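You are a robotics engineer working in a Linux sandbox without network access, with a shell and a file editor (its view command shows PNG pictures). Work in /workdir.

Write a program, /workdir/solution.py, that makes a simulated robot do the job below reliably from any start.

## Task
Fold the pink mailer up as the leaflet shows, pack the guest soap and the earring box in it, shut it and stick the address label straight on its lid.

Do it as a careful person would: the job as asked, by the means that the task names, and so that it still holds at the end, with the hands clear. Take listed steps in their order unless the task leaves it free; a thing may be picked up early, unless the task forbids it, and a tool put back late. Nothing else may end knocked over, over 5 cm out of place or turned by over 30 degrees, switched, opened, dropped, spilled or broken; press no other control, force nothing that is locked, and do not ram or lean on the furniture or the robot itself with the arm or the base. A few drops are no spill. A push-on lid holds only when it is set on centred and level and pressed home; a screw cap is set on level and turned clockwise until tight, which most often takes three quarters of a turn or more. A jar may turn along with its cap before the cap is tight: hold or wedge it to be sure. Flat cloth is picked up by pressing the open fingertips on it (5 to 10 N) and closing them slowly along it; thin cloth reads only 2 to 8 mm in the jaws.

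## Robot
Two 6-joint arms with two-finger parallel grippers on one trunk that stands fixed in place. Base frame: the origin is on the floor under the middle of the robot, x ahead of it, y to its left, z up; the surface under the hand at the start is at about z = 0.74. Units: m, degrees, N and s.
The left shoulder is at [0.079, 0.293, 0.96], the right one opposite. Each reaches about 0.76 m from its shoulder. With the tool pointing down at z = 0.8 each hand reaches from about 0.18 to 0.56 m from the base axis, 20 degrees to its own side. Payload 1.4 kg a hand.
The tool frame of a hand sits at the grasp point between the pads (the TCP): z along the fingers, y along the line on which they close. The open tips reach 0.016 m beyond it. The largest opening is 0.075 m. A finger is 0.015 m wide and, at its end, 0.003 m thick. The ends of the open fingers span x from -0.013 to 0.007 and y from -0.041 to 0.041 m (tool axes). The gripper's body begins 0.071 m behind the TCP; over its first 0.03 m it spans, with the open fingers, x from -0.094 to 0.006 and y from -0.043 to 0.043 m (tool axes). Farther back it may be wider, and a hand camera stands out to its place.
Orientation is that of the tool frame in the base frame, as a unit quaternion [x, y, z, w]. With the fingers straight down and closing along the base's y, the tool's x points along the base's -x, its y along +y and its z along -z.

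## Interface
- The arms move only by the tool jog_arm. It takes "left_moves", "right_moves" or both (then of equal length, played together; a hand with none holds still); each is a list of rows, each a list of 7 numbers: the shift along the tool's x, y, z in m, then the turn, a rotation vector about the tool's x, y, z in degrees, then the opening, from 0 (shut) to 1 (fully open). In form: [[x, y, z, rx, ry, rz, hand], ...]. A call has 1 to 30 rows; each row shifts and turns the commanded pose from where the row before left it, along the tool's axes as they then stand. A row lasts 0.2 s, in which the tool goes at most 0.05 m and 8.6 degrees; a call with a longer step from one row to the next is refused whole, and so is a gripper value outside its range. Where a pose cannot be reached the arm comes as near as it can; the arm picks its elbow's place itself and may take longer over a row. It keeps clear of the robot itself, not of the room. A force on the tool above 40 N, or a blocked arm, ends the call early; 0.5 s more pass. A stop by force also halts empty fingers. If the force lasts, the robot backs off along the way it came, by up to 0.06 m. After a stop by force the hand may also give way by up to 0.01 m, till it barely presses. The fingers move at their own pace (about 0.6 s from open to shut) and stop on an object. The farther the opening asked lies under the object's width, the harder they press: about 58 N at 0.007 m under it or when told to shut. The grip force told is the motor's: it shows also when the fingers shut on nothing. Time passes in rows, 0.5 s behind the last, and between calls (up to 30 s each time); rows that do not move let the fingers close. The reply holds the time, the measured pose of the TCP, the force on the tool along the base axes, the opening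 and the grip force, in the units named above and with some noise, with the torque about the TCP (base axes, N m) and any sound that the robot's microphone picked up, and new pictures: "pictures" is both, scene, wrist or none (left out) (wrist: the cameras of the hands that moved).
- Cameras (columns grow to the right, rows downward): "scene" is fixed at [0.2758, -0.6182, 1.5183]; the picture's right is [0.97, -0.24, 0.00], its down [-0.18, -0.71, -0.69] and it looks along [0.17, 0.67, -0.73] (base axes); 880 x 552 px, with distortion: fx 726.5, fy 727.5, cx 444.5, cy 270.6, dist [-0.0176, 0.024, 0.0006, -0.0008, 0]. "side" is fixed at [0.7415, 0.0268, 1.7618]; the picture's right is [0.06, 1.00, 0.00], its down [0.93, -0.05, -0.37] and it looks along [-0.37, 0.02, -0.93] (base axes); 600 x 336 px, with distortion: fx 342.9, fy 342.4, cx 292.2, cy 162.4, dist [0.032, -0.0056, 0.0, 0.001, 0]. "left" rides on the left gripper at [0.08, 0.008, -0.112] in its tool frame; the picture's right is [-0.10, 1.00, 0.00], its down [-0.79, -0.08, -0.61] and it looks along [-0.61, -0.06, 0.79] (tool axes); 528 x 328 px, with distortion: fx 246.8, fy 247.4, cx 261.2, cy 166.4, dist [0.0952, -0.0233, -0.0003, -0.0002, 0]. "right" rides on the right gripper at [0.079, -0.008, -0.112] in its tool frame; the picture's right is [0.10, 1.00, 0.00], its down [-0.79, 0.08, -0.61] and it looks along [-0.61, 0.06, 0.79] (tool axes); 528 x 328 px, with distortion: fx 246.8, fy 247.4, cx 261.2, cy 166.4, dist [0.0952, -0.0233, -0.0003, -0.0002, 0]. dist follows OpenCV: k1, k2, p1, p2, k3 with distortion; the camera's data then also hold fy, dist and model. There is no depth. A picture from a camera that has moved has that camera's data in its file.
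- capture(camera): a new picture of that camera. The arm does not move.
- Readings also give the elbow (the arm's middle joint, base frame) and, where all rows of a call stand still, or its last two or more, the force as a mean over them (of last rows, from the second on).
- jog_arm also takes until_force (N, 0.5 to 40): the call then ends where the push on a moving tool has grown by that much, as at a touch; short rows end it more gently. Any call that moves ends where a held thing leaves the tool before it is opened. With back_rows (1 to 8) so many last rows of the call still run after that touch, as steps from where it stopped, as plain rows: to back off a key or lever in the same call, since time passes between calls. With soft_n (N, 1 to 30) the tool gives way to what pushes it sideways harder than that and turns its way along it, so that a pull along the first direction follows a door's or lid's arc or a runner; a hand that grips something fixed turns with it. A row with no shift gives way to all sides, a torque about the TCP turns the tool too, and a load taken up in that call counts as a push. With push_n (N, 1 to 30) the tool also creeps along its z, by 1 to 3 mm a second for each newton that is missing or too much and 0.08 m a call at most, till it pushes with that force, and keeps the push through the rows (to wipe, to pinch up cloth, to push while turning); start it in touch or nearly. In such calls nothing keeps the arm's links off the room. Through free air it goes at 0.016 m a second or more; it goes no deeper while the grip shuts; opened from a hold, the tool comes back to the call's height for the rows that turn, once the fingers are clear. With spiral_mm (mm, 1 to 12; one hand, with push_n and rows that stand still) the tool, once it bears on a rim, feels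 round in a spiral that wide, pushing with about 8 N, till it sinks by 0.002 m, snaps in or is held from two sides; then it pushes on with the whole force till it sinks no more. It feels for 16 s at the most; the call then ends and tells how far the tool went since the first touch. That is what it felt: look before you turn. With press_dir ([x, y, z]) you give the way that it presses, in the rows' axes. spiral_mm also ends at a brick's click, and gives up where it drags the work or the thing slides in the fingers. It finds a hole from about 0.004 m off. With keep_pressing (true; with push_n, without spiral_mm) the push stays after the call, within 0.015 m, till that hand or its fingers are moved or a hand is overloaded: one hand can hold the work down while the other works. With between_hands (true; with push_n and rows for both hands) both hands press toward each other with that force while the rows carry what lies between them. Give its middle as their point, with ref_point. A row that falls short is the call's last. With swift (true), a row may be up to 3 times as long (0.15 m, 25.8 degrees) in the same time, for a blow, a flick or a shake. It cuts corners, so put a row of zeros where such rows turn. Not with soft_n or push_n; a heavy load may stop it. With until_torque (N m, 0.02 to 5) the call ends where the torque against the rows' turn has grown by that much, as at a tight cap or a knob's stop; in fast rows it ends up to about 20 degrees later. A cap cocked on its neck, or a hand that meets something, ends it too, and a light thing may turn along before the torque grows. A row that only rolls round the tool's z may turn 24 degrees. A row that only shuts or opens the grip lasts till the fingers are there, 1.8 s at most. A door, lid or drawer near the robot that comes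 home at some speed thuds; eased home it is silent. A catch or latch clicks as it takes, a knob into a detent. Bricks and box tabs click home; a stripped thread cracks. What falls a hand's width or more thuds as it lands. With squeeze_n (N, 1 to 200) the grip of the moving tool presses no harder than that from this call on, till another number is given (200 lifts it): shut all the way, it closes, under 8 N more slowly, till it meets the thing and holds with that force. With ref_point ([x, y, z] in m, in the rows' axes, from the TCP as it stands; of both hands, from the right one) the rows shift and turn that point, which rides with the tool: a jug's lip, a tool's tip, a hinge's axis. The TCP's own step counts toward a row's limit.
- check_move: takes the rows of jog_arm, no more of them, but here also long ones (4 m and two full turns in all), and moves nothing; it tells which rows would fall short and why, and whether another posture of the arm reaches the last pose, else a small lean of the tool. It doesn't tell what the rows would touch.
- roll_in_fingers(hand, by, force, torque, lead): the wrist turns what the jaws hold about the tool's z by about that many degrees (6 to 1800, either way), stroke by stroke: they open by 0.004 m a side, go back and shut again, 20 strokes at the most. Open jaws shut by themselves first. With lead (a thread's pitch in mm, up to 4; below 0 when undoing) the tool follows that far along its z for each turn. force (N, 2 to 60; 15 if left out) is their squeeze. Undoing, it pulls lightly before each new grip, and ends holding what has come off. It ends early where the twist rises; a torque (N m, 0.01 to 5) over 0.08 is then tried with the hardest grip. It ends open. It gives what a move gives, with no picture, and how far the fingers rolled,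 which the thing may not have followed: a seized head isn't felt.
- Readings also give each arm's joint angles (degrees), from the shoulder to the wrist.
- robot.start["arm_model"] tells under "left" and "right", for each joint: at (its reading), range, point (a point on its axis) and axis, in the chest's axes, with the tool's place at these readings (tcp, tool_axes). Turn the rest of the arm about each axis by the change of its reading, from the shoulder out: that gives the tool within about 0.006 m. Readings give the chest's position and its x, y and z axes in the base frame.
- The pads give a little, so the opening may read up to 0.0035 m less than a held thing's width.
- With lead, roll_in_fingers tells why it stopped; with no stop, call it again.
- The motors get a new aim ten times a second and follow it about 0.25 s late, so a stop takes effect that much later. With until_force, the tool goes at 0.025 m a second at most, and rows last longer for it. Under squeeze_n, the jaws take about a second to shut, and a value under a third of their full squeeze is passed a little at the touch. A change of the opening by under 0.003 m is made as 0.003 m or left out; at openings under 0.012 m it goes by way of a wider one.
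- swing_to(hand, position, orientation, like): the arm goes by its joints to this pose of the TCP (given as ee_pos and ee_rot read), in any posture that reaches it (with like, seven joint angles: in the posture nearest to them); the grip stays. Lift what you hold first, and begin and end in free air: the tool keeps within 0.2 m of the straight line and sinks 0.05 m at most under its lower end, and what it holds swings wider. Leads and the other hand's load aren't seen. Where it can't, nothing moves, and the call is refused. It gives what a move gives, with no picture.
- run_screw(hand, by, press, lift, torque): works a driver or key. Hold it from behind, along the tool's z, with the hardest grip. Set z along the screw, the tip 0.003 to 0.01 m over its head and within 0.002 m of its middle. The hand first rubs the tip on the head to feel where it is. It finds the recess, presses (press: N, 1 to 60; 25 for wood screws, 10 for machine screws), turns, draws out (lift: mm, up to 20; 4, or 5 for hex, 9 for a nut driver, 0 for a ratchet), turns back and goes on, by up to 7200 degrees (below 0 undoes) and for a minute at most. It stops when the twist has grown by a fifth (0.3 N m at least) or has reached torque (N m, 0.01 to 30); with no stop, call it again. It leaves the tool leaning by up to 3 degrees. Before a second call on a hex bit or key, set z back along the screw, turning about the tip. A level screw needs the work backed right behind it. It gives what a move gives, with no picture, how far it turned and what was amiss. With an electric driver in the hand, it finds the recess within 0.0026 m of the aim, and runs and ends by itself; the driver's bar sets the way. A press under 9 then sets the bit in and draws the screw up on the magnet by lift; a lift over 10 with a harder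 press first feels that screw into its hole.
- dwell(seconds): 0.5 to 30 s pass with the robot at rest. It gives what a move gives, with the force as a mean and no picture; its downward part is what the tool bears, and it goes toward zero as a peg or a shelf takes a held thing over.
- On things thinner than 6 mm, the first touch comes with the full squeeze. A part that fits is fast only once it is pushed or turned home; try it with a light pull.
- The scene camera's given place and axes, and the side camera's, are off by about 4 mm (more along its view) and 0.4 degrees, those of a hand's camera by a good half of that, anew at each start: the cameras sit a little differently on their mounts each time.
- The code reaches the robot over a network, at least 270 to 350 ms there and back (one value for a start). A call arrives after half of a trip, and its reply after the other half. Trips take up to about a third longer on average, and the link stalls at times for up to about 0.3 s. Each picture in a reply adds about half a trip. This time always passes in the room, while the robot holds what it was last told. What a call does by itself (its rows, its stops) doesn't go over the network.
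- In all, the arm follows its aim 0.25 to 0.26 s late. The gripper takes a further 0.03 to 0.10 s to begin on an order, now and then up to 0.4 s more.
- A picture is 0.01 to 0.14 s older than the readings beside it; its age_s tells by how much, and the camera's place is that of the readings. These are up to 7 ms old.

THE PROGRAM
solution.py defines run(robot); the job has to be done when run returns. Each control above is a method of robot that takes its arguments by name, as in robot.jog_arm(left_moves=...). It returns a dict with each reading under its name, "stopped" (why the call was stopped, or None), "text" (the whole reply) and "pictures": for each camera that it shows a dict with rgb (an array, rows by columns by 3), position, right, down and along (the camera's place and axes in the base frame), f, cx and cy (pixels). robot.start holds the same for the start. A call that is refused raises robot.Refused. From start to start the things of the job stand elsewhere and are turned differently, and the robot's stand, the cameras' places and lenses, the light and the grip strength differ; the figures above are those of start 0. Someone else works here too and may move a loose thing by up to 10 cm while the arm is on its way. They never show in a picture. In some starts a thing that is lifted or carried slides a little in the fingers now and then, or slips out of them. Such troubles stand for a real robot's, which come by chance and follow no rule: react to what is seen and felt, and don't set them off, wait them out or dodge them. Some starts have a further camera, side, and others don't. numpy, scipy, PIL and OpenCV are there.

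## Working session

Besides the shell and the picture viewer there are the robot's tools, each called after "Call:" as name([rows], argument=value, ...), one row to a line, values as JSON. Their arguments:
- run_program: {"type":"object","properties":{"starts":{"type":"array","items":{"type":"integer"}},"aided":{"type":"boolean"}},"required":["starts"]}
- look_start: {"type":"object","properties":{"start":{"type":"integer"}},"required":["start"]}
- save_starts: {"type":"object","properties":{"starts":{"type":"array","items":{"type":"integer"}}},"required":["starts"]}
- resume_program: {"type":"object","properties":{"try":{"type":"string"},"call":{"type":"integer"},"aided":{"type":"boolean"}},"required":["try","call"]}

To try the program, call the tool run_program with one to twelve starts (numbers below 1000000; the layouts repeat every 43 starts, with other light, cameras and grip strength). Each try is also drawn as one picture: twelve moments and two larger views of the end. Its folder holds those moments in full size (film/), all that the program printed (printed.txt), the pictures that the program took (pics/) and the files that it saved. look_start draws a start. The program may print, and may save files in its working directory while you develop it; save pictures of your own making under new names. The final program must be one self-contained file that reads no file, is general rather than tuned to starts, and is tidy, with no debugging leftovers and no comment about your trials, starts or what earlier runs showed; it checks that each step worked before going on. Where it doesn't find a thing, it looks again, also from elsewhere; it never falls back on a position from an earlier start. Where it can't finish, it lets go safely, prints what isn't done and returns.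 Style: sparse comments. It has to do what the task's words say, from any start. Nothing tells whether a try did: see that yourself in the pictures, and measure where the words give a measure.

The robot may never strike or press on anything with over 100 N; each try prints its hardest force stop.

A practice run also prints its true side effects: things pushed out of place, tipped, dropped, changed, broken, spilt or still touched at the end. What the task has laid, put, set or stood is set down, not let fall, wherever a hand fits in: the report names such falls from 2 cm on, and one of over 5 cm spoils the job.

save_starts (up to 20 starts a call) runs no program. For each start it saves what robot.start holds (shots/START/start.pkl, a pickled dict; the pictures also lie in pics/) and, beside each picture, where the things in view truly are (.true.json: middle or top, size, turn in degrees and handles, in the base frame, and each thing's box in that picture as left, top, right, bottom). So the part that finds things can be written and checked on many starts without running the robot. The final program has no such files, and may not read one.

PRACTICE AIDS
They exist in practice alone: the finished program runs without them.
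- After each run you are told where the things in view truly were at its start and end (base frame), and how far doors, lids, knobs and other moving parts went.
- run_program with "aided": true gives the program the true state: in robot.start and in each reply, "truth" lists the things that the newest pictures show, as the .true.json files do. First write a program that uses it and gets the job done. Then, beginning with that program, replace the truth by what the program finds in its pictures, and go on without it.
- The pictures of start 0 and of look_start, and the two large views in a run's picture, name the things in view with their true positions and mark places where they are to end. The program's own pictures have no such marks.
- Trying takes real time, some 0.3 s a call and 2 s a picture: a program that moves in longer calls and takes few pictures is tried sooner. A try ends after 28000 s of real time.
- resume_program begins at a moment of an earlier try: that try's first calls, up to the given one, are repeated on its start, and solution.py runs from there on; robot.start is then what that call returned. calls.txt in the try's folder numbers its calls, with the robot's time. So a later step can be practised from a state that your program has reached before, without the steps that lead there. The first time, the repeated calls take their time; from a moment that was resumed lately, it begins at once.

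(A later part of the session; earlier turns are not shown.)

Call:
run_program(starts=[170,171,172,176,177,178,179,182], aided=true)

```text
start 170: the program ran to its end; ended at 580 s after 178 calls; force stops 0; side effects: none; picture: runs/057_start170/film.png
truly, at the start (base frame, m): pink mailer middle [0.454, -0.046, 0.741], turned -31.0 degrees; guest soap middle [0.51, 0.408, 0.749], turned 47.0 degrees; pink mailer inside top [0.456, -0.043, 0.743], turned -31.0 degrees; earring box middle [0.396, 0.364, 0.749], turned -163.0 degrees; address label middle [0.441, -0.35, 0.815], turned -90.0 degrees; pink mailer left inner wall middle [0.29, 0.051, 0.741], turned to -0.0 degrees (shut 90.0, open 0.0); pink mailer left wall top middle [0.318, 0.034, 0.741], turned to -0.0 degrees (shut 90.0, open 0.0); pink mailer left back ear middle [0.398, 0.08, 0.741], turned to 0.0 degrees (shut 90.0, open 0.0); pink mailer left outer wall middle [0.347, 0.017, 0.741], turned to -0.0 degrees (shut 90.0, open 0.0); pink mailer left lid wing middle [0.447, 0.147, 0.741], turned to 0.0 degrees (shut 90.0, open 0.0); pink mailer left front ear middle [0.316, -0.058, 0.741], turned to -0.0 degrees (shut 90.0, open 0.0); pink mailer back wall middle [0.496, 0.025, 0.741], turned to -0.0 degrees (shut 90.0, open 0.0); pink mailer lid middle [0.537, 0.094, 0.741], turned to -0.0 degrees (shut 90.0, open 0.0); label feeder middle [0.491, -0.35, 0.777], turned -90.0 degrees; pink mailer front wall middle [0.412, -0.117, 0.741], turned to 0.0 degrees (shut 90.0, open 0.0); pink mailer tuck flap middle [0.576, 0.16, 0.741], turned to -0.0 degrees (shut 90.0, open 0.0)
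truly, at the end (base frame, m): pink mailer middle [0.404, -0.008, 0.741], turned -101.0 degrees; guest soap middle [0.409, 0.027, 0.752], turned -10.0 degrees; pink mailer inside top [0.408, -0.008, 0.743], turned -101.0 degrees; earring box middle [0.404, -0.036, 0.752], turned -103.0 degrees; address label middle [0.441, -0.35, 0.815], turned -90.0 degrees; pink mailer right lid wing middle [0.434, -0.12, 0.853], turned to -0.1 degrees (shut 90.0, open 0.0); pink mailer right wall top middle [0.387, -0.096, 0.803], turned to 81.5 degrees (shut 90.0, open 0.0); pink mailer left lid wing middle [0.474, 0.085, 0.852], turned to 1.2 degrees (shut 90.0, open 0.0); pink mailer left wall top middle [0.422, 0.081, 0.803], turned to 81.8 degrees (shut 90.0, open 0.0); pink mailer right outer wall middle [0.386, -0.099, 0.772], turned to 89.6 degrees (shut 90.0, open 0.0); pink mailer right front ear middle [0.358, -0.09, 0.771], turned to 89.5 degrees (shut 90.0, open 0.0); pink mailer right inner wall middle [0.387, -0.092, 0.774], turned to 97.8 degrees (shut 90.0, open 0.0); pink mailer tuck flap middle [0.445, -0.016, 0.928], turned to 19.0 degrees (shut 90.0, open 0.0); pink mailer left front ear middle [0.393, 0.087, 0.771], turned to 89.5 degrees (shut 90.0, open 0.0); pink mailer right back ear middle [0.415, -0.101, 0.77], turned to 89.5 degrees (shut 90.0, open 0.0); pink mailer left outer wall middle [0.422, 0.084, 0.772], turned to 89.6 degrees (shut 90.0, open 0.0)
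truly, parts that move: pink mailer left inner wall turns from 90 (shut) to 0 (open) degrees: -0 at the start, -0 to 112 on the way, 97.5 at the end; pink mailer left wall top turns from 90 (shut) to 0 (open) degrees: -0 at the start, -0.1 to 96.2 on the way, 81.8 at the end; pink mailer left back ear turns from 90 (shut) to 0 (open) degrees: 0 at the start, 0 to 172 on the way, 89.5 at the end; pink mailer left outer wall turns from 90 (shut) to 0 (open) degrees: -0 at the start, -0 to 90.4 on the way, 89.6 at the end; pink mailer left lid wing turns from 90 (shut) to 0 (open) degrees: 0 at the start, 0 to 4.6 on the way, 1.2 at the end; pink mailer left front ear turns from 90 (shut) to 0 (open) degrees: -0 at the start, -27.9 to 172 on the way, 89.5 at the end; pink mailer back wall turns from 90 (shut) to 0 (open) degrees: -0 at the start, -0 to 90.9 on the way, 90.7 at the end; pink mailer lid turns from 90 (shut) to 0 (open) degrees: -0 at the start, -4.2 to 2.2 on the way, -0.5 at the end

start 171: the program ran to its end; ended at 859 s after 254 calls; force stops 0; side effects: none; picture: runs/057_start171/film.png
truly, at the start (base frame, m): pink mailer middle [0.378, 0.034, 0.741], turned -60.0 degrees; guest soap middle [0.386, 0.374, 0.749], turned 118.0 degrees; pink mailer inside top [0.382, 0.036, 0.743], turned -60.0 degrees; earring box middle [0.337, 0.483, 0.749], turned -104.0 degrees; address label middle [0.496, -0.241, 0.815], turned -108.0 degrees; pink mailer front wall middle [0.308, -0.006, 0.741], turned to 0.0 degrees (shut 90.0, open 0.0); pink mailer left inner wall middle [0.283, 0.2, 0.741], turned to -0.0 degrees (shut 90.0, open 0.0); pink mailer right front ear middle [0.365, -0.103, 0.741], turned to -0.0 degrees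 (shut 90.0, open 0.0); pink mailer left wall top middle [0.3, 0.171, 0.741], turned to -0.0 degrees (shut 90.0, open 0.0); pink mailer left front ear middle [0.252, 0.092, 0.741], turned to -0.0 degrees (shut 90.0, open 0.0); pink mailer left outer wall middle [0.317, 0.142, 0.741], turned to -0.0 degrees (shut 90.0, open 0.0); pink mailer left back ear middle [0.392, 0.172, 0.741], turned to 0.0 degrees (shut 90.0, open 0.0); pink mailer right outer wall middle [0.44, -0.073, 0.741], turned to -0.0 degrees (shut 90.0, open 0.0); pink mailer right wall top middle [0.457, -0.102, 0.741], turned to -0.0 degrees (shut 90.0, open 0.0); pink mailer left lid wing middle [0.467, 0.206, 0.741], turned to 0.0 degrees (shut 90.0, open 0.0); pink mailer right inner wall middle [0.473, -0.131, 0.741], turned to -0.0 degrees (shut 90.0, open 0.0)
truly, at the end (base frame, m): pink mailer middle [0.483, 0.003, 0.741], turned -81.0 degrees; guest soap middle [0.482, 0.038, 0.752], turned -170.0 degrees; pink mailer inside top [0.487, 0.003, 0.743], turned -81.0 degrees; earring box middle [0.488, -0.026, 0.752], turned -172.0 degrees; address label middle [0.478, -0.016, 0.802], turned -82.0 degrees; pink mailer left wall top middle [0.468, 0.092, 0.803], turned to 81.6 degrees (shut 90.0, open 0.0); pink mailer right wall top middle [0.498, -0.086, 0.802], turned to 93.9 degrees (shut 90.0, open 0.0); pink mailer left front ear middle [0.439, 0.087, 0.771], turned to 89.5 degrees (shut 90.0, open 0.0); pink mailer left outer wall middle [0.468, 0.095, 0.772], turned to 89.6 degrees (shut 90.0, open 0.0); pink mailer left inner wall middle [0.469, 0.088, 0.774], turned to 97.7 degrees (shut 90.0, open 0.0); pink mailer left lid wing middle [0.472, 0.079, 0.778], turned to 101.3 degrees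 (shut 90.0, open 0.0); pink mailer left back ear middle [0.496, 0.096, 0.77], turned to 89.5 degrees (shut 90.0, open 0.0); pink mailer right outer wall middle [0.498, -0.09, 0.772], turned to 89.6 degrees (shut 90.0, open 0.0); pink mailer right lid wing middle [0.497, -0.073, 0.778], turned to 102.9 degrees (shut 90.0, open 0.0); pink mailer right inner wall middle [0.497, -0.083, 0.772], turned to 85.4 degrees (shut 90.0, open 0.0); label feeder middle [0.544, -0.257, 0.777], turned -108.0 degrees
truly, parts that move: pink mailer front wall turns from 90 (shut) to 0 (open) degrees: 0 at the start, 0 to 144.9 on the way, 89.3 at the end; pink mailer left inner wall turns from 90 (shut) to 0 (open) degrees: -0 at the start, -0 to 110.2 on the way, 97.7 at the end; pink mailer right front ear turns from 90 (shut) to 0 (open) degrees: -0 at the start, -23.8 to 172 on the way, 89.4 at the end; pink mailer left wall top turns from 90 (shut) to 0 (open) degrees: -0 at the start, -0 to 99.1 on the way, 81.6 at the end; pink mailer left front ear turns from 90 (shut) to 0 (open) degrees: -0 at the start, -23.8 to 172 on the way, 89.5 at the end; pink mailer left outer wall turns from 90 (shut) to 0 (open) degrees: -0 at the start, -0 to 90.4 on the way, 89.6 at the end; pink mailer left back ear turns from 90 (shut) to 0 (open) degrees: 0 at the start, 0 to 172 on the way, 89.5 at the end; pink mailer right outer wall turns from 90 (shut) to 0 (open) degrees: -0 at the start, -0 to 90.5 on the way, 89.6 at the end

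start 172: the program ran to its end; ended at 908 s after 277 calls; force stops 0; side effects: order label is still touched; picture: runs/057_start172/film.png
truly, at the start (base frame, m): pink mailer middle [0.386, -0.06, 0.741], turned -70.0 degrees; guest soap middle [0.367, 0.275, 0.749], turned 19.0 degrees; pink mailer inside top [0.39, -0.059, 0.743], turned -70.0 degrees; earring box middle [0.305, 0.379, 0.749], turned 116.0 degrees; address label middle [0.537, -0.235, 0.815], turned -65.0 degrees; pink mailer front wall middle [0.309, -0.089, 0.741], turned to 0.0 degrees (shut 90.0, open 0.0); pink mailer left inner wall middle [0.319, 0.119, 0.741], turned to -0.0 degrees (shut 90.0, open 0.0); pink mailer left wall top middle [0.331, 0.088, 0.741], turned to -0.0 degrees (shut 90.0, open 0.0); pink mailer left outer wall middle [0.343, 0.056, 0.741], turned to -0.0 degrees (shut 90.0, open 0.0); pink mailer left front ear middle [0.271, 0.017, 0.741], turned to -0.0 degrees (shut 90.0, open 0.0); pink mailer right front ear middle [0.35, -0.194, 0.741], turned to -0.0 degrees (shut 90.0, open 0.0); pink mailer left back ear middle [0.422, 0.073, 0.741], turned to 0.0 degrees (shut 90.0, open 0.0); pink mailer right outer wall middle [0.429, -0.176, 0.741], turned to -0.0 degrees (shut 90.0, open 0.0); pink mailer back wall middle [0.463, -0.031, 0.741], turned to -0.0 degrees (shut 90.0, open 0.0); pink mailer right wall top middle [0.441, -0.208, 0.741], turned to -0.0 degrees (shut 90.0, open 0.0); pink mailer right back ear middle [0.501, -0.137, 0.741], turned to 0.0 degrees (shut 90.0, open 0.0)
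truly, at the end (base frame, m): pink mailer middle [0.494, 0.003, 0.741], turned -94.0 degrees; guest soap middle [0.503, 0.043, 0.752], turned -3.0 degrees; pink mailer inside top [0.498, 0.002, 0.743], turned -94.0 degrees; earring box middle [0.497, -0.024, 0.752], turned 177.0 degrees; address label middle [0.488, -0.012, 0.809], turned -94.0 degrees; pink mailer right wall top middle [0.488, -0.087, 0.802], turned to 93.4 degrees (shut 90.0, open 0.0); pink mailer right front ear middle [0.459, -0.085, 0.771], turned to 89.5 degrees (shut 90.0, open 0.0); pink mailer right lid wing middle [0.491, -0.074, 0.779], turned to 102.9 degrees (shut 90.0, open 0.0); pink mailer lid middle [0.495, 0.003, 0.8], turned to 91.4 degrees (shut 90.0, open 0.0); pink mailer tuck flap middle [0.446, 0.006, 0.771], turned to 88.1 degrees (shut 90.0, open 0.0); pink mailer front wall middle [0.443, 0.006, 0.772], turned to 89.3 degrees (shut 90.0, open 0.0); pink mailer right inner wall middle [0.489, -0.083, 0.772], turned to 85.9 degrees (shut 90.0, open 0.0); pink mailer right outer wall middle [0.488, -0.091, 0.772], turned to 89.6 degrees (shut 90.0, open 0.0); pink mailer right back ear middle [0.517, -0.089, 0.77], turned to 89.5 degrees (shut 90.0, open 0.0); pink mailer back wall middle [0.545, -0.001, 0.772], turned to 91.1 degrees (shut 90.0, open 0.0); pink mailer left lid wing middle [0.501, 0.08, 0.779], turned to 101.4 degrees (shut 90.0, open 0.0)
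truly, parts that move: pink mailer front wall turns from 90 (shut) to 0 (open) degrees: 0 at the start, 0 to 146.9 on the way, 89.3 at the end; pink mailer left inner wall turns from 90 (shut) to 0 (open) degrees: -0 at the start, -0 to 110.3 on the way, 97.8 at the end; pink mailer left wall top turns from 90 (shut) to 0 (open) degrees: -0 at the start, -0 to 99 on the way, 81.4 at the end; pink mailer left outer wall turns from 90 (shut) to 0 (open) degrees: -0 at the start, -0 to 90.4 on the way, 89.6 at the end; pink mailer left front ear turns from 90 (shut) to 0 (open) degrees: -0 at the start, -27.9 to 172 on the way, 89.6 at the end; pink mailer right front ear turns from 90 (shut) to 0 (open) degrees: -0 at the start, -27.9 to 172 on the way, 89.5 at the end; pink mailer left back ear turns from 90 (shut) to 0 (open) degrees: 0 at the start, 0 to 172 on the way, 89.5 at the end; pink mailer right outer wall turns from 90 (shut) to 0 (open) degrees: -0 at the start, -0 to 90.5 on the way, 89.6 at the end

start 176: the program ran to its end; ended at 535 s after 173 calls; force stops 0; side effects: none; picture: runs/057_start176/film.png
truly, at the start (base frame, m): pink mailer middle [0.468, 0.057, 0.741], turned -105.0 degrees; guest soap middle [0.55, 0.389, 0.749], turned 145.0 degrees; pink mailer inside top [0.472, 0.056, 0.743], turned -105.0 degrees; earring box middle [0.404, 0.296, 0.749], turned -113.0 degrees; address label middle [0.543, -0.255, 0.815], turned -104.0 degrees; pink mailer right front ear middle [0.362, -0.031, 0.741], turned to -0.0 degrees (shut 90.0, open 0.0); pink mailer left front ear middle [0.418, 0.186, 0.741], turned to -0.0 degrees (shut 90.0, open 0.0); pink mailer front wall middle [0.389, 0.078, 0.741], turned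 to 0.0 degrees (shut 90.0, open 0.0); pink mailer right inner wall middle [0.42, -0.127, 0.741], turned to -0.0 degrees (shut 90.0, open 0.0); pink mailer right wall top middle [0.429, -0.095, 0.741], turned to -0.0 degrees (shut 90.0, open 0.0); pink mailer right outer wall middle [0.437, -0.063, 0.741], turned to -0.0 degrees (shut 90.0, open 0.0); pink mailer left outer wall middle [0.499, 0.177, 0.741], turned to -0.0 degrees (shut 90.0, open 0.0); pink mailer left wall top middle [0.508, 0.21, 0.741], turned to -0.0 degrees (shut 90.0, open 0.0); pink mailer left inner wall middle [0.516, 0.242, 0.741], turned to -0.0 degrees (shut 90.0, open 0.0); pink mailer right back ear middle [0.518, -0.072, 0.741], turned to 0.0 degrees (shut 90.0, open 0.0); pink mailer left back ear middle [0.574, 0.146, 0.741], turned to 0.0 degrees (shut 90.0, open 0.0)
truly, at the end (base frame, m): pink mailer middle [0.334, -0.095, 0.741], turned -66.0 degrees; guest soap middle [0.55, 0.389, 0.749], turned 145.0 degrees; pink mailer inside top [0.338, -0.093, 0.743], turned -66.0 degrees; earring box middle [0.382, 0.331, 0.749], turned -110.0 degrees; address label middle [0.543, -0.255, 0.815], turned -104.0 degrees; pink mailer left lid wing middle [0.346, 0.024, 0.852], turned to -0.7 degrees (shut 90.0, open 0.0); pink mailer left wall top middle [0.298, -0.012, 0.803], turned to 78.1 degrees (shut 90.0, open 0.0); pink mailer right inner wall middle [0.376, -0.19, 0.805], turned to 68.9 degrees (shut 90.0, open 0.0); pink mailer left outer wall middle [0.297, -0.009, 0.772], turned to 89.6 degrees (shut 90.0, open 0.0); pink mailer tuck flap middle [0.392, -0.069, 0.929], turned to 0.2 degrees (shut 90.0, open 0.0); pink mailer left inner wall middle [0.3, -0.015, 0.774], turned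 to 101.1 degrees (shut 90.0, open 0.0); pink mailer left back ear middle [0.326, 0.0, 0.772], turned to 89.4 degrees (shut 90.0, open 0.0); pink mailer right wall top middle [0.387, -0.216, 0.792], turned to 41.2 degrees (shut 90.0, open 0.0); pink mailer left front ear middle [0.271, -0.024, 0.771], turned to 89.4 degrees (shut 90.0, open 0.0); pink mailer right front ear middle [0.343, -0.189, 0.771], turned to 88.8 degrees (shut 90.0, open 0.0); pink mailer right lid wing middle [0.429, -0.167, 0.852], turned to -0.2 degrees (shut 90.0, open 0.0)
truly, parts that move: pink mailer right front ear turns from 90 (shut) to 0 (open) degrees: -0 at the start, -26.6 to 172 on the way, 88.8 at the end; pink mailer left front ear turns from 90 (shut) to 0 (open) degrees: -0 at the start, -26.6 to 172 on the way, 89.4 at the end; pink mailer front wall turns from 90 (shut) to 0 (open) degrees: 0 at the start, 0 to 145.9 on the way, 88.2 at the end; pink mailer right inner wall turns from 90 (shut) to 0 (open) degrees: -0 at the start, -0 to 115.9 on the way, 68.9 at the end; pink mailer right wall top turns from 90 (shut) to 0 (open) degrees: -0 at the start, -0 to 75.7 on the way, 41.2 at the end; pink mailer right outer wall turns from 90 (shut) to 0 (open) degrees: -0 at the start, -0 to 90.4 on the way, 50.3 at the end; pink mailer left outer wall turns from 90 (shut) to 0 (open) degrees: -0 at the start, -0 to 90.4 on the way, 89.6 at the end; pink mailer left wall top turns from 90 (shut) to 0 (open) degrees: -0 at the start, -0.1 to 99 on the way, 78.1 at the end

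start 177: the program ran to its end; ended at 869 s after 271 calls; force stops 0; side effects: none; picture: runs/057_start177/film.png
truly, at the start (base frame, m): pink mailer middle [0.338, 0.148, 0.741], turned -45.0 degrees; guest soap middle [0.392, 0.49, 0.749], turned 5.0 degrees; pink mailer inside top [0.341, 0.151, 0.743], turned -45.0 degrees; earring box middle [0.482, 0.453, 0.749], turned 119.0 degrees; address label middle [0.526, -0.151, 0.815], turned -92.0 degrees; pink mailer front wall middle [0.28, 0.09, 0.741], turned to 0.0 degrees (shut 90.0, open 0.0); pink mailer right front ear middle [0.361, 0.012, 0.741], turned to -0.0 degrees (shut 90.0, open 0.0); pink mailer right outer wall middle [0.426, 0.061, 0.741], turned to -0.0 degrees (shut 90.0, open 0.0); pink mailer left front ear middle [0.201, 0.17, 0.741], turned to -0.0 degrees (shut 90.0, open 0.0); pink mailer right wall top middle [0.45, 0.037, 0.741], turned to -0.0 degrees (shut 90.0, open 0.0); pink mailer right inner wall middle [0.474, 0.014, 0.741], turned to -0.0 degrees (shut 90.0, open 0.0); pink mailer left outer wall middle [0.25, 0.235, 0.741], turned to -0.0 degrees (shut 90.0, open 0.0); pink mailer back wall middle [0.396, 0.207, 0.741], turned to -0.0 degrees (shut 90.0, open 0.0); pink mailer right back ear middle [0.475, 0.127, 0.741], turned to 0.0 degrees (shut 90.0, open 0.0); pink mailer left wall top middle [0.225, 0.259, 0.741], turned to -0.0 degrees (shut 90.0, open 0.0); pink mailer left back ear middle [0.314, 0.285, 0.741], turned to 0.0 degrees (shut 90.0, open 0.0)
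truly, at the end (base frame, m): pink mailer middle [0.41, 0.028, 0.741], turned -96.0 degrees; guest soap middle [0.418, 0.068, 0.752], turned -6.0 degrees; pink mailer inside top [0.414, 0.027, 0.743], turned -96.0 degrees; earring box middle [0.407, 0.002, 0.752], turned 174.0 degrees; address label middle [0.526, -0.151, 0.812], turned -92.0 degrees; pink mailer right lid wing middle [0.436, -0.053, 0.854], turned to 102.9 degrees (shut 90.0, open 0.0); pink mailer left lid wing middle [0.453, 0.101, 0.854], turned to 101.2 degrees (shut 90.0, open 0.0); pink mailer right wall top middle [0.4, -0.062, 0.802], turned to 94.0 degrees (shut 90.0, open 0.0); pink mailer left wall top middle [0.42, 0.117, 0.803], turned to 82.1 degrees (shut 90.0, open 0.0); pink mailer left front ear middle [0.391, 0.12, 0.771], turned to 89.4 degrees (shut 90.0, open 0.0); pink mailer right front ear middle [0.371, -0.059, 0.771], turned to 89.4 degrees (shut 90.0, open 0.0); pink mailer right outer wall middle [0.4, -0.065, 0.772], turned to 89.6 degrees (shut 90.0, open 0.0); pink mailer right inner wall middle [0.4, -0.058, 0.772], turned to 85.3 degrees (shut 90.0, open 0.0); pink mailer left outer wall middle [0.42, 0.121, 0.772], turned to 89.6 degrees (shut 90.0, open 0.0); pink mailer left inner wall middle [0.419, 0.113, 0.774], turned to 97.1 degrees (shut 90.0, open 0.0); pink mailer tuck flap middle [0.447, 0.023, 0.915], turned to 65.6 degrees (shut 90.0, open 0.0)
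truly, parts that move: pink mailer front wall turns from 90 (shut) to 0 (open) degrees: 0 at the start, 0 to 145.8 on the way, 89.4 at the end; pink mailer right front ear turns from 90 (shut) to 0 (open) degrees: -0 at the start, -26.4 to 172 on the way, 89.4 at the end; pink mailer right outer wall turns from 90 (shut) to 0 (open) degrees: -0 at the start, -0 to 90.5 on the way, 89.6 at the end; pink mailer left front ear turns from 90 (shut) to 0 (open) degrees: -0 at the start, -26.4 to 172 on the way, 89.4 at the end; pink mailer right wall top turns from 90 (shut) to 0 (open) degrees: -0 at the start, -0.1 to 98.7 on the way, 94 at the end; pink mailer right inner wall turns from 90 (shut) to 0 (open) degrees: -0 at the start, -0 to 110.7 on the way, 85.3 at the end; pink mailer left outer wall turns from 90 (shut) to 0 (open) degrees: -0 at the start, -0 to 90.4 on the way, 89.6 at the end; pink mailer back wall turns from 90 (shut) to 0 (open) degrees: -0 at the start, -0 to 91.3 on the way, 89.2 at the end

start 178: the program ran to its end; ended at 732 s after 227 calls; force stops 0; side effects: none; picture: runs/057_start178/film.png
truly, at the start (base frame, m): pink mailer middle [0.46, 0.02, 0.741], turned -66.0 degrees; guest soap middle [0.545, 0.398, 0.749], turned 137.0 degrees; pink mailer inside top [0.464, 0.021, 0.743], turned -66.0 degrees; earring box middle [0.434, 0.327, 0.749], turned -9.0 degrees; address label middle [0.409, -0.36, 0.815], turned -68.0 degrees; label feeder middle [0.456, -0.342, 0.777], turned -68.0 degrees; pink mailer left front ear middle [0.341, 0.09, 0.741], turned to -0.0 degrees (shut 90.0, open 0.0); pink mailer left inner wall middle [0.383, 0.194, 0.741], turned to -0.0 degrees (shut 90.0, open 0.0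); pink mailer left wall top middle [0.396, 0.164, 0.741], turned to -0.0 degrees (shut 90.0, open 0.0); pink mailer left outer wall middle [0.41, 0.133, 0.741], turned to -0.0 degrees (shut 90.0, open 0.0); pink mailer front wall middle [0.385, -0.014, 0.741], turned to 0.0 degrees (shut 90.0, open 0.0); pink mailer left back ear middle [0.488, 0.155, 0.741], turned to 0.0 degrees (shut 90.0, open 0.0); pink mailer back wall middle [0.535, 0.053, 0.741], turned to -0.0 degrees (shut 90.0, open 0.0); pink mailer left lid wing middle [0.567, 0.181, 0.741], turned to 0.0 degrees (shut 90.0, open 0.0); pink mailer right front ear middle [0.432, -0.116, 0.741], turned to -0.0 degrees (shut 90.0, open 0.0); pink mailer lid middle [0.609, 0.085, 0.741], turned to -0.0 degrees (shut 90.0, open 0.0)
truly, at the end (base frame, m): pink mailer middle [0.424, 0.117, 0.741], turned -125.0 degrees; guest soap middle [0.445, 0.15, 0.752], turned 144.0 degrees; pink mailer inside top [0.428, 0.115, 0.743], turned -125.0 degrees; earring box middle [0.402, 0.101, 0.752], turned -38.0 degrees; address label middle [0.409, -0.36, 0.815], turned -68.0 degrees; pink mailer right lid wing middle [0.407, 0.035, 0.854], turned to 103.0 degrees (shut 90.0, open 0.0); pink mailer right wall top middle [0.372, 0.044, 0.802], turned to 93.5 degrees (shut 90.0, open 0.0); pink mailer tuck flap middle [0.453, 0.097, 0.915], turned to 65.7 degrees (shut 90.0, open 0.0); pink mailer right back ear middle [0.396, 0.027, 0.771], turned to 89.4 degrees (shut 90.0, open 0.0); pink mailer right outer wall middle [0.37, 0.041, 0.772], turned to 89.6 degrees (shut 90.0, open 0.0); pink mailer right inner wall middle [0.374, 0.047, 0.772], turned to 85.8 degrees (shut 90.0, open 0.0); pink mailer lid middle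 [0.469, 0.085, 0.852], turned to -3.1 degrees (shut 90.0, open 0.0); pink mailer right front ear middle [0.349, 0.06, 0.771], turned to 89.4 degrees (shut 90.0, open 0.0); pink mailer left wall top middle [0.476, 0.191, 0.803], turned to 80.4 degrees (shut 90.0, open 0.0); pink mailer left lid wing middle [0.496, 0.161, 0.854], turned to 101.2 degrees (shut 90.0, open 0.0); pink mailer left front ear middle [0.452, 0.208, 0.771], turned to 89.5 degrees (shut 90.0, open 0.0)
truly, parts that move: pink mailer left front ear turns from 90 (shut) to 0 (open) degrees: -0 at the start, -43.4 to 172 on the way, 89.5 at the end; pink mailer left inner wall turns from 90 (shut) to 0 (open) degrees: -0 at the start, -0 to 110.4 on the way, 98.9 at the end; pink mailer left wall top turns from 90 (shut) to 0 (open) degrees: -0 at the start, -0 to 92.1 on the way, 80.4 at the end; pink mailer left outer wall turns from 90 (shut) to 0 (open) degrees: -0 at the start, -0 to 90.4 on the way, 89.6 at the end; pink mailer front wall turns from 90 (shut) to 0 (open) degrees: 0 at the start, 0 to 150.6 on the way, 89.5 at the end; pink mailer left back ear turns from 90 (shut) to 0 (open) degrees: 0 at the start, 0 to 172 on the way, 89.5 at the end; pink mailer back wall turns from 90 (shut) to 0 (open) degrees: -0 at the start, -0 to 91.2 on the way, 89.4 at the end; pink mailer left lid wing turns from 90 (shut) to 0 (open) degrees: 0 at the start, -0.2 to 172 on the way, 101.2 at the end

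start 179: the program ran to its end; ended at 638 s after 209 calls; force stops 1, the hardest at 40 N; side effects: none; picture: runs/057_start179/film.png
truly, at the start (base frame, m): pink mailer middle [0.439, 0.033, 0.741], turned 141.0 degrees; guest soap middle [0.363, 0.273, 0.749], turned 34.0 degrees; pink mailer inside top [0.436, 0.03, 0.743], turned 141.0 degrees; earring box middle [0.466, 0.284, 0.749], turned 28.0 degrees; address label middle [0.463, -0.277, 0.815], turned -122.0 degrees; pink mailer right inner wall middle [0.291, 0.154, 0.741], turned to -0.0 degrees (shut 90.0, open 0.0); pink mailer right wall top middle [0.317, 0.133, 0.741], turned to -0.0 degrees (shut 90.0, open 0.0); pink mailer tuck flap middle [0.288, -0.152, 0.741], turned to -0.0 degrees (shut 90.0, open 0.0); pink mailer right lid wing middle [0.255, -0.026, 0.741], turned to 0.0 degrees (shut 90.0, open 0.0); pink mailer right outer wall middle [0.343, 0.112, 0.741], turned to -0.0 degrees (shut 90.0, open 0.0); pink mailer lid middle [0.336, -0.093, 0.741], turned to -0.0 degrees (shut 90.0, open 0.0); pink mailer right front ear middle [0.403, 0.167, 0.741], turned to -0.0 degrees (shut 90.0, open 0.0); pink mailer right back ear middle [0.301, 0.042, 0.741], turned to 0.0 degrees (shut 90.0, open 0.0); pink mailer back wall middle [0.387, -0.03, 0.741], turned to -0.0 degrees (shut 90.0, open 0.0); pink mailer left lid wing middle [0.417, -0.159, 0.741], turned to 0.0 degrees (shut 90.0, open 0.0); pink mailer front wall middle [0.491, 0.096, 0.741], turned to 0.0 degrees (shut 90.0, open 0.0)
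truly, at the end (base frame, m): pink mailer middle [0.397, 0.011, 0.741], turned -93.0 degrees; guest soap middle [0.401, 0.049, 0.752], turned -3.0 degrees; pink mailer inside top [0.401, 0.011, 0.743], turned -93.0 degrees; earring box middle [0.392, -0.013, 0.752], turned 86.0 degrees; address label middle [0.463, -0.277, 0.815], turned -122.0 degrees; pink mailer right lid wing middle [0.44, -0.096, 0.852], turned to -0.0 degrees (shut 90.0, open 0.0); pink mailer left lid wing middle [0.452, 0.112, 0.852], turned to 1.2 degrees (shut 90.0, open 0.0); pink mailer right wall top middle [0.392, -0.079, 0.803], turned to 81.1 degrees (shut 90.0, open 0.0); pink mailer left wall top middle [0.402, 0.101, 0.803], turned to 80.1 degrees (shut 90.0, open 0.0); pink mailer left front ear middle [0.373, 0.103, 0.771], turned to 89.5 degrees (shut 90.0, open 0.0); pink mailer right front ear middle [0.362, -0.077, 0.771], turned to 89.5 degrees (shut 90.0, open 0.0); pink mailer right outer wall middle [0.391, -0.082, 0.772], turned to 89.6 degrees (shut 90.0, open 0.0); pink mailer right inner wall middle [0.392, -0.075, 0.774], turned to 98.2 degrees (shut 90.0, open 0.0); pink mailer left outer wall middle [0.403, 0.104, 0.772], turned to 89.6 degrees (shut 90.0, open 0.0); pink mailer tuck flap middle [0.435, 0.009, 0.927], turned to 18.8 degrees (shut 90.0, open 0.0); pink mailer left inner wall middle [0.402, 0.097, 0.774], turned to 99.1 degrees (shut 90.0, open 0.0)
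truly, parts that move: pink mailer right inner wall turns from 90 (shut) to 0 (open) degrees: -0 at the start, -0.5 to 110.7 on the way, 98.2 at the end; pink mailer right wall top turns from 90 (shut) to 0 (open) degrees: -0 at the start, -0.7 to 98.7 on the way, 81.1 at the end; pink mailer tuck flap turns from 90 (shut) to 0 (open) degrees: -0 at the start, -0 to 36.5 on the way, 18.8 at the end; pink mailer right lid wing turns from 90 (shut) to 0 (open) degrees: 0 at the start, 0 to 0.1 on the way, -0 at the end; pink mailer right outer wall turns from 90 (shut) to 0 (open) degrees: -0 at the start, -0 to 90.4 on the way, 89.6 at the end; pink mailer lid turns from 90 (shut) to 0 (open) degrees: -0 at the start, -3.4 to 1.2 on the way, -1.2 at the end; pink mailer right front ear turns from 90 (shut) to 0 (open) degrees: -0 at the start, -27.4 to 172 on the way, 89.5 at the end; pink mailer right back ear turns from 90 (shut) to 0 (open) degrees: 0 at the start, -0.1 to 172 on the way, 89.5 at the end

start 182: the program ran to its end; ended at 925 s after 285 calls; force stops 0; side effects: order label feed tipped; order label is still touched; picture: runs/057_start182/film.png
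truly, at the start (base frame, m): pink mailer middle [0.408, -0.054, 0.741], turned -53.0 degrees; guest soap middle [0.553, 0.208, 0.749], turned -162.0 degrees; pink mailer inside top [0.412, -0.052, 0.743], turned -53.0 degrees; earring box middle [0.47, 0.346, 0.749], turned 92.0 degrees; address label middle [0.471, -0.454, 0.815], turned -63.0 degrees; pink mailer front wall middle [0.343, -0.103, 0.741], turned to 0.0 degrees (shut 90.0, open 0.0); pink mailer right front ear middle [0.411, -0.192, 0.741], turned to -0.0 degrees (shut 90.0, open 0.0); pink mailer left front ear middle [0.276, -0.012, 0.741], turned to -0.0 degrees (shut 90.0, open 0.0); pink mailer left inner wall middle [0.294, 0.099, 0.741], turned to -0.0 degrees (shut 90.0, open 0.0); pink mailer left wall top middle [0.314, 0.072, 0.741], turned to -0.0 degrees (shut 90.0, open 0.0); pink mailer left outer wall middle [0.334, 0.045, 0.741], turned to -0.0 degrees (shut 90.0, open 0.0); pink mailer left back ear middle [0.405, 0.084, 0.741], turned to 0.0 degrees (shut 90.0, open 0.0); pink mailer right outer wall middle [0.483, -0.153, 0.741], turned to -0.0 degrees (shut 90.0, open 0.0); pink mailer right wall top middle [0.503, -0.18, 0.741], turned to -0.0 degrees (shut 90.0, open 0.0); pink mailer back wall middle [0.474, -0.005, 0.741], turned to -0.0 degrees (shut 90.0, open 0.0); pink mailer left lid wing middle [0.476, 0.127, 0.741], turned to 0.0 degrees (shut 90.0, open 0.0)
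truly, at the end (base frame, m): pink mailer middle [0.498, 0.012, 0.741], turned -90.0 degrees; pink mailer inside top [0.502, 0.012, 0.743], turned -90.0 degrees; address label middle [0.491, -0.004, 0.806], turned -89.0 degrees; pink mailer right wall top middle [0.498, -0.078, 0.802], turned to 93.1 degrees (shut 90.0, open 0.0); pink mailer right lid wing middle [0.499, -0.065, 0.779], turned to 102.8 degrees (shut 90.0, open 0.0); pink mailer tuck flap middle [0.45, 0.012, 0.772], turned to 88.6 degrees (shut 90.0, open 0.0); pink mailer lid middle [0.499, 0.012, 0.801], turned to 91.0 degrees (shut 90.0, open 0.0); pink mailer front wall middle [0.447, 0.012, 0.772], turned to 89.3 degrees (shut 90.0, open 0.0); pink mailer right inner wall middle [0.498, -0.074, 0.772], turned to 86.3 degrees (shut 90.0, open 0.0); pink mailer right outer wall middle [0.498, -0.081, 0.772], turned to 89.6 degrees (shut 90.0, open 0.0); pink mailer right back ear middle [0.526, -0.078, 0.77], turned to 89.5 degrees (shut 90.0, open 0.0); pink mailer back wall middle [0.549, 0.012, 0.772], turned to 91.0 degrees (shut 90.0, open 0.0); pink mailer left lid wing middle [0.5, 0.09, 0.779], turned to 101.3 degrees (shut 90.0, open 0.0); pink mailer left wall top middle [0.499, 0.102, 0.803], turned to 82.1 degrees (shut 90.0, open 0.0); pink mailer left front ear middle [0.47, 0.102, 0.771], turned to 89.6 degrees (shut 90.0, open 0.0); pink mailer left inner wall middle [0.499, 0.099, 0.774], turned to 97.2 degrees (shut 90.0, open 0.0)
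truly, parts that move: pink mailer front wall turns from 90 (shut) to 0 (open) degrees: 0 at the start, 0 to 145.9 on the way, 89.3 at the end; pink mailer right front ear turns from 90 (shut) to 0 (open) degrees: -0 at the start, -26.5 to 172 on the way, 89.6 at the end; pink mailer left front ear turns from 90 (shut) to 0 (open) degrees: -0 at the start, -26.5 to 172 on the way, 89.6 at the end; pink mailer left inner wall turns from 90 (shut) to 0 (open) degrees: -0 at the start, -0 to 104.8 on the way, 97.2 at the end; pink mailer left wall top turns from 90 (shut) to 0 (open) degrees: -0 at the start, -0 to 98.9 on the way, 82.1 at the end; pink mailer left outer wall turns from 90 (shut) to 0 (open) degrees: -0 at the start, -0 to 90.4 on the way, 89.6 at the end; pink mailer left back ear turns from 90 (shut) to 0 (open) degrees: 0 at the start, 0 to 172 on the way, 89.5 at the end; pink mailer right outer wall turns from 90 (shut) to 0 (open) degrees: -0 at the start, -0 to 90.5 on the way, 89.6 at the end
```

```bash
cd /workdir; for s in 170 171 172 176 177 178 179 182; do echo == $s; grep -E "TROUBLE|##|HELPED|Traceback|wall [0-9]|label fit" runs/057_start$s/log.txt | cut -c1-210; done
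```

```text
== 170
## prepare 28s [458.  -51.9] -32 237.0 [720. -48.]
## arrange 57s [403.2   0.1] -85 [400.  10.]
## make_creases 274s [402.3   9.5] -91
## make_walls 394s [396.3   6.8] -94
   inside HELPED (np.float64(-23.770246359656), np.float64(-1.5445623631165404)) (np.float64(-35.968501545262306), np.float64(2.6467070473086665))
TROUBLE the earring box is not in the fingers ['pack:916', 'lay_in:930', 'put:884', 'check_hold:881']
   inside HELPED (np.float64(12.65760737702876), np.float64(4.978451113447534)) (np.float64(28.89732746102839), np.float64(11.999897919592172))
## fill 481s [411.6  11.1] -94
TROUBLE fold tuck failed: it did not take ['shut:1194', 'crease:1120', 'until:1117']
## FAILED shut
wall 892
== 171
## prepare 27s [368.6  32.5] -60 202.0 [636.1  56.1]
## arrange 40s [360.6  25.2] -82 [355.  30.]
## make_creases 240s [361.4  33.5] -96
## make_walls 375s [395.   22.8] -94
   inside HELPED (np.float64(-25.927572482913973), np.float64(6.639875344585562)) (np.float64(-34.864310565628514), np.float64(8.256564783196723))
   inside HELPED (np.float64(13.827471001686725), np.float64(-1.259984439491518)) (np.float64(27.96362249545877), np.float64(0.11028085792713682))
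## fill 445s [402.   22.1] -94
## shut 773s [398.7  34.1] -96
   label fit [-0.9 -7.1 -0.4] true [-3.5 -7.3 -1.6]
   label fit [-0.9 -7.1 -0.4] true [-3.5 -7.3 -1.6]
## labelled 858s [472.4  -0.8] -81
wall 1238
== 172
## prepare 24s [386.9 -62.1] -70 232.0 [738.  30.]
TROUBLE the guest soap is not in the fingers ['bring_blank:1051', 'park:898', 'take:873', 'check_hold:881']
## arrange 88s [383.5  33.7] -84 [390.  60.]
## make_creases 307s [392.4  64.3] -91
## make_walls 429s [396.   12.5] -94
   inside HELPED (np.float64(-25.31717381380912), np.float64(6.244973343165157)) (np.float64(-38.08788510067076), np.float64(5.760585323114526))
   inside HELPED (np.float64(14.306167873131095), np.float64(3.0480316960178584)) (np.float64(28.191428376834537), np.float64(4.271374534834706))
## fill 496s [405.1  13.9] -95
TROUBLE close lid failed: it did not take ['shut:1198', 'until:1117']
## FAILED shut
## shut 863s [418.3  26.7] -98
wall 1274
== 176
## prepare 24s [472.   58.8] -104 287.0 [1008. -132.]
## arrange 59s [421.8  27.9] -94 [402.  10.]
## make_creases 280s [407.8  14.8] -91
   seeF 0.81 4.1s [-1 -4 -1] L:5/-1 RI:95/69 RT:91/41 RW:97/50HELPED B:82/87
TROUBLE row 20 (row 20: the arm would meet the robot's body; short by 0.008 m and 0.0 degrees) ['build_walls:637', 'astride_side:581', 'run:247', 'play:834']
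TROUBLE row 18 (row 18: the arm would meet the robot's body; short by 0.007 m and 0.0 degrees) ['build_walls:637', 'astride_side:581', 'run:247', 'play:834']
TROUBLE build walls failed: row 18 (row 18: the arm would meet the robot's body; short by 0.007 m and 0.0 degrees) ['make_walls:1163', 'until:1117']
## FAILED make_walls
wall 882
== 177
## prepare 24s [337.  148.6] -45 182.0 [678. 108.]
## arrange 42s [395.  129.9] -84 [385. 130.]
## make_creases 271s [385.8 132.3] -91
## make_walls 396s [399.9  11.2] -94
   inside HELPED (np.float64(-22.27940338233214), np.float64(3.1615050491080297)) (np.float64(-40.03226311764674), np.float64(7.823262445905129))
   inside HELPED (np.float64(12.90258022431044), np.float64(-1.0396817308325694)) (np.float64(25.464364198318975), np.float64(2.829442403371729))
## fill 468s [406.8  13.2] -96
TROUBLE close lid failed: it did not take ['shut:1198', 'until:1117']
## FAILED shut
wall 1271
== 178
## prepare 24s [462.6  11.5] -67 277.0 [774.5  11.7]
## arrange 38s [424.    5.8] -85 [402.  10.]
## make_creases 236s [406.7  12.9] -97
## make_walls 355s [402.7   9.4] -96
   inside HELPED (np.float64(-23.909631448876226), np.float64(-0.27136823027495893)) (np.float64(-36.30283730607228), np.float64(3.8151317225450043))
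   inside HELPED (np.float64(15.910946061976134), np.float64(2.4422598379250644)) (np.float64(28.178982197898552), np.float64(5.87251191826914))
## fill 424s [412.4   7.5] -96
TROUBLE a place is out of reach ['fetch_box:1177', 'arrive:58', 'cross:893', 'eased:798']
TROUBLE a place is out of reach ['fetch_box:1177', 'arrive:58', 'cross:893', 'eased:798']
TROUBLE a place is out of reach ['fetch_box:1177', 'arrive:58', 'cross:893', 'eased:798']
TROUBLE a pose is out of reach ['close_lid:837', 'shut_lid:788', 'arrive:58', 'cross:895']
TROUBLE a place is out of reach ['fetch_box:1177', 'arrive:58', 'cross:893', 'eased:798']
TROUBLE a place is out of reach ['fetch_box:1177', 'arrive:58', 'cross:893', 'eased:798']
TROUBLE a place is out of reach ['fetch_box:1177', 'arrive:58', 'cross:893', 'eased:798']
TROUBLE a pose is out of reach ['close_lid:837', 'shut_lid:788', 'arrive:58', 'cross:895']
TROUBLE a place is out of reach ['fetch_box:1177', 'arrive:58', 'cross:893', 'eased:798']
TROUBLE a place is out of reach ['fetch_box:1177', 'arrive:58', 'cross:893', 'eased:798']
TROUBLE a place is out of reach ['fetch_box:1177', 'arrive:58', 'cross:893', 'eased:798']
TROUBLE a pose is out of reach ['close_lid:837', 'shut_lid:788', 'arrive:58', 'cross:895']
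TROUBLE a place is out of reach ['fetch_box:1177', 'arrive:58', 'cross:893', 'eased:798']
TROUBLE a place is out of reach ['fetch_box:1177', 'arrive:58', 'cross:893', 'eased:798']
TROUBLE a place is out of reach ['fetch_box:1177', 'arrive:58', 'cross:893', 'eased:798']
TROUBLE a pose is out of reach ['close_lid:837', 'shut_lid:788', 'arrive:58', 'cross:895']
TROUBLE a place is out of reach ['fetch_box:1177', 'arrive:58', 'cross:893', 'eased:798']
TROUBLE a place is out of reach ['fetch_box:1177', 'arrive:58', 'cross:893', 'eased:798']
TROUBLE a place is out of reach ['fetch_box:1177', 'arrive:58', 'cross:893', 'eased:798']
TROUBLE a pose is out of reach ['close_lid:837', 'shut_lid:788', 'arrive:58', 'cross:895']
TROUBLE a place is out of reach ['fetch_box:1177', 'arrive:58', 'cross:893', 'eased:798']
TROUBLE a place is out of reach ['fetch_box:1177', 'arrive:58', 'cross:893', 'eased:798']
TROUBLE a place is out of reach ['fetch_box:1177', 'arrive:58', 'cross:893', 'eased:798']
TROUBLE a pose is out of reach ['close_lid:837', 'shut_lid:788', 'arrive:58', 'cross:895']
TROUBLE a place is out of reach ['fetch_box:1177', 'arrive:58', 'cross:893', 'eased:798']
TROUBLE a place is out of reach ['fetch_box:1177', 'arrive:58', 'cross:893', 'eased:798']
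TROUBLE a place is out of reach ['fetch_box:1177', 'arrive:58', 'cross:893', 'eased:798']
TROUBLE a pose is out of reach ['close_lid:837', 'shut_lid:788', 'arrive:58', 'cross:895']
TROUBLE close lid failed: a pose is out of reach ['shut:1198', 'until:1117']
## FAILED shut
wall 1034
== 179
## prepare 26s [434.3  27.8] 139 237.0 [708.1  39.9]
## arrange 134s [374.9 142.8] -95 [370. 130.]
TROUBLE stopped in row 28 (left hand): the force on the tool passed its limit at 40 N (the readings are from after the ['fold_front_ear:467', 'run:247', 'play:834']
## make_creases 359s [369.3 134. ] -91
## make_walls 479s [403.3  11.9] -94
   inside HELPED (np.float64(-20.164335462199908), np.float64(-0.16395140729281366)) (np.float64(-37.00855741086337), np.float64(3.6306501025302396))
   inside HELPED (np.float64(13.299501312597663), np.float64(-2.850134178633141)) (np.float64(24.326055631997548), np.float64(0.4906681692592656))
## fill 544s [411.8  10.9] -95
TROUBLE a pose lies beyond a joint's range ['fold_tuck:707', 'leave:684', 'to:66', 'joints_for:551']
TROUBLE fold tuck failed: a pose lies beyond a joint's range ['shut:1194', 'crease:1120', 'until:1117']
## FAILED shut
wall 925
== 182
## prepare 25s [407.9 -58.5] -54 287.0 [1008.  132.]
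## arrange 63s [405.4  -6.3] -83 [402.  10.]
## make_creases 283s [400.6  17. ] -91
## make_walls 431s [398.9  14.9] -94
   inside HELPED (np.float64(12.887044032852053), np.float64(0.6299702663214362)) (np.float64(26.984333615358764), np.float64(5.913786266410568))
## fill 499s [406.5  14.5] -95
## shut 879s [407.   32.4] -99
wall 1351
```

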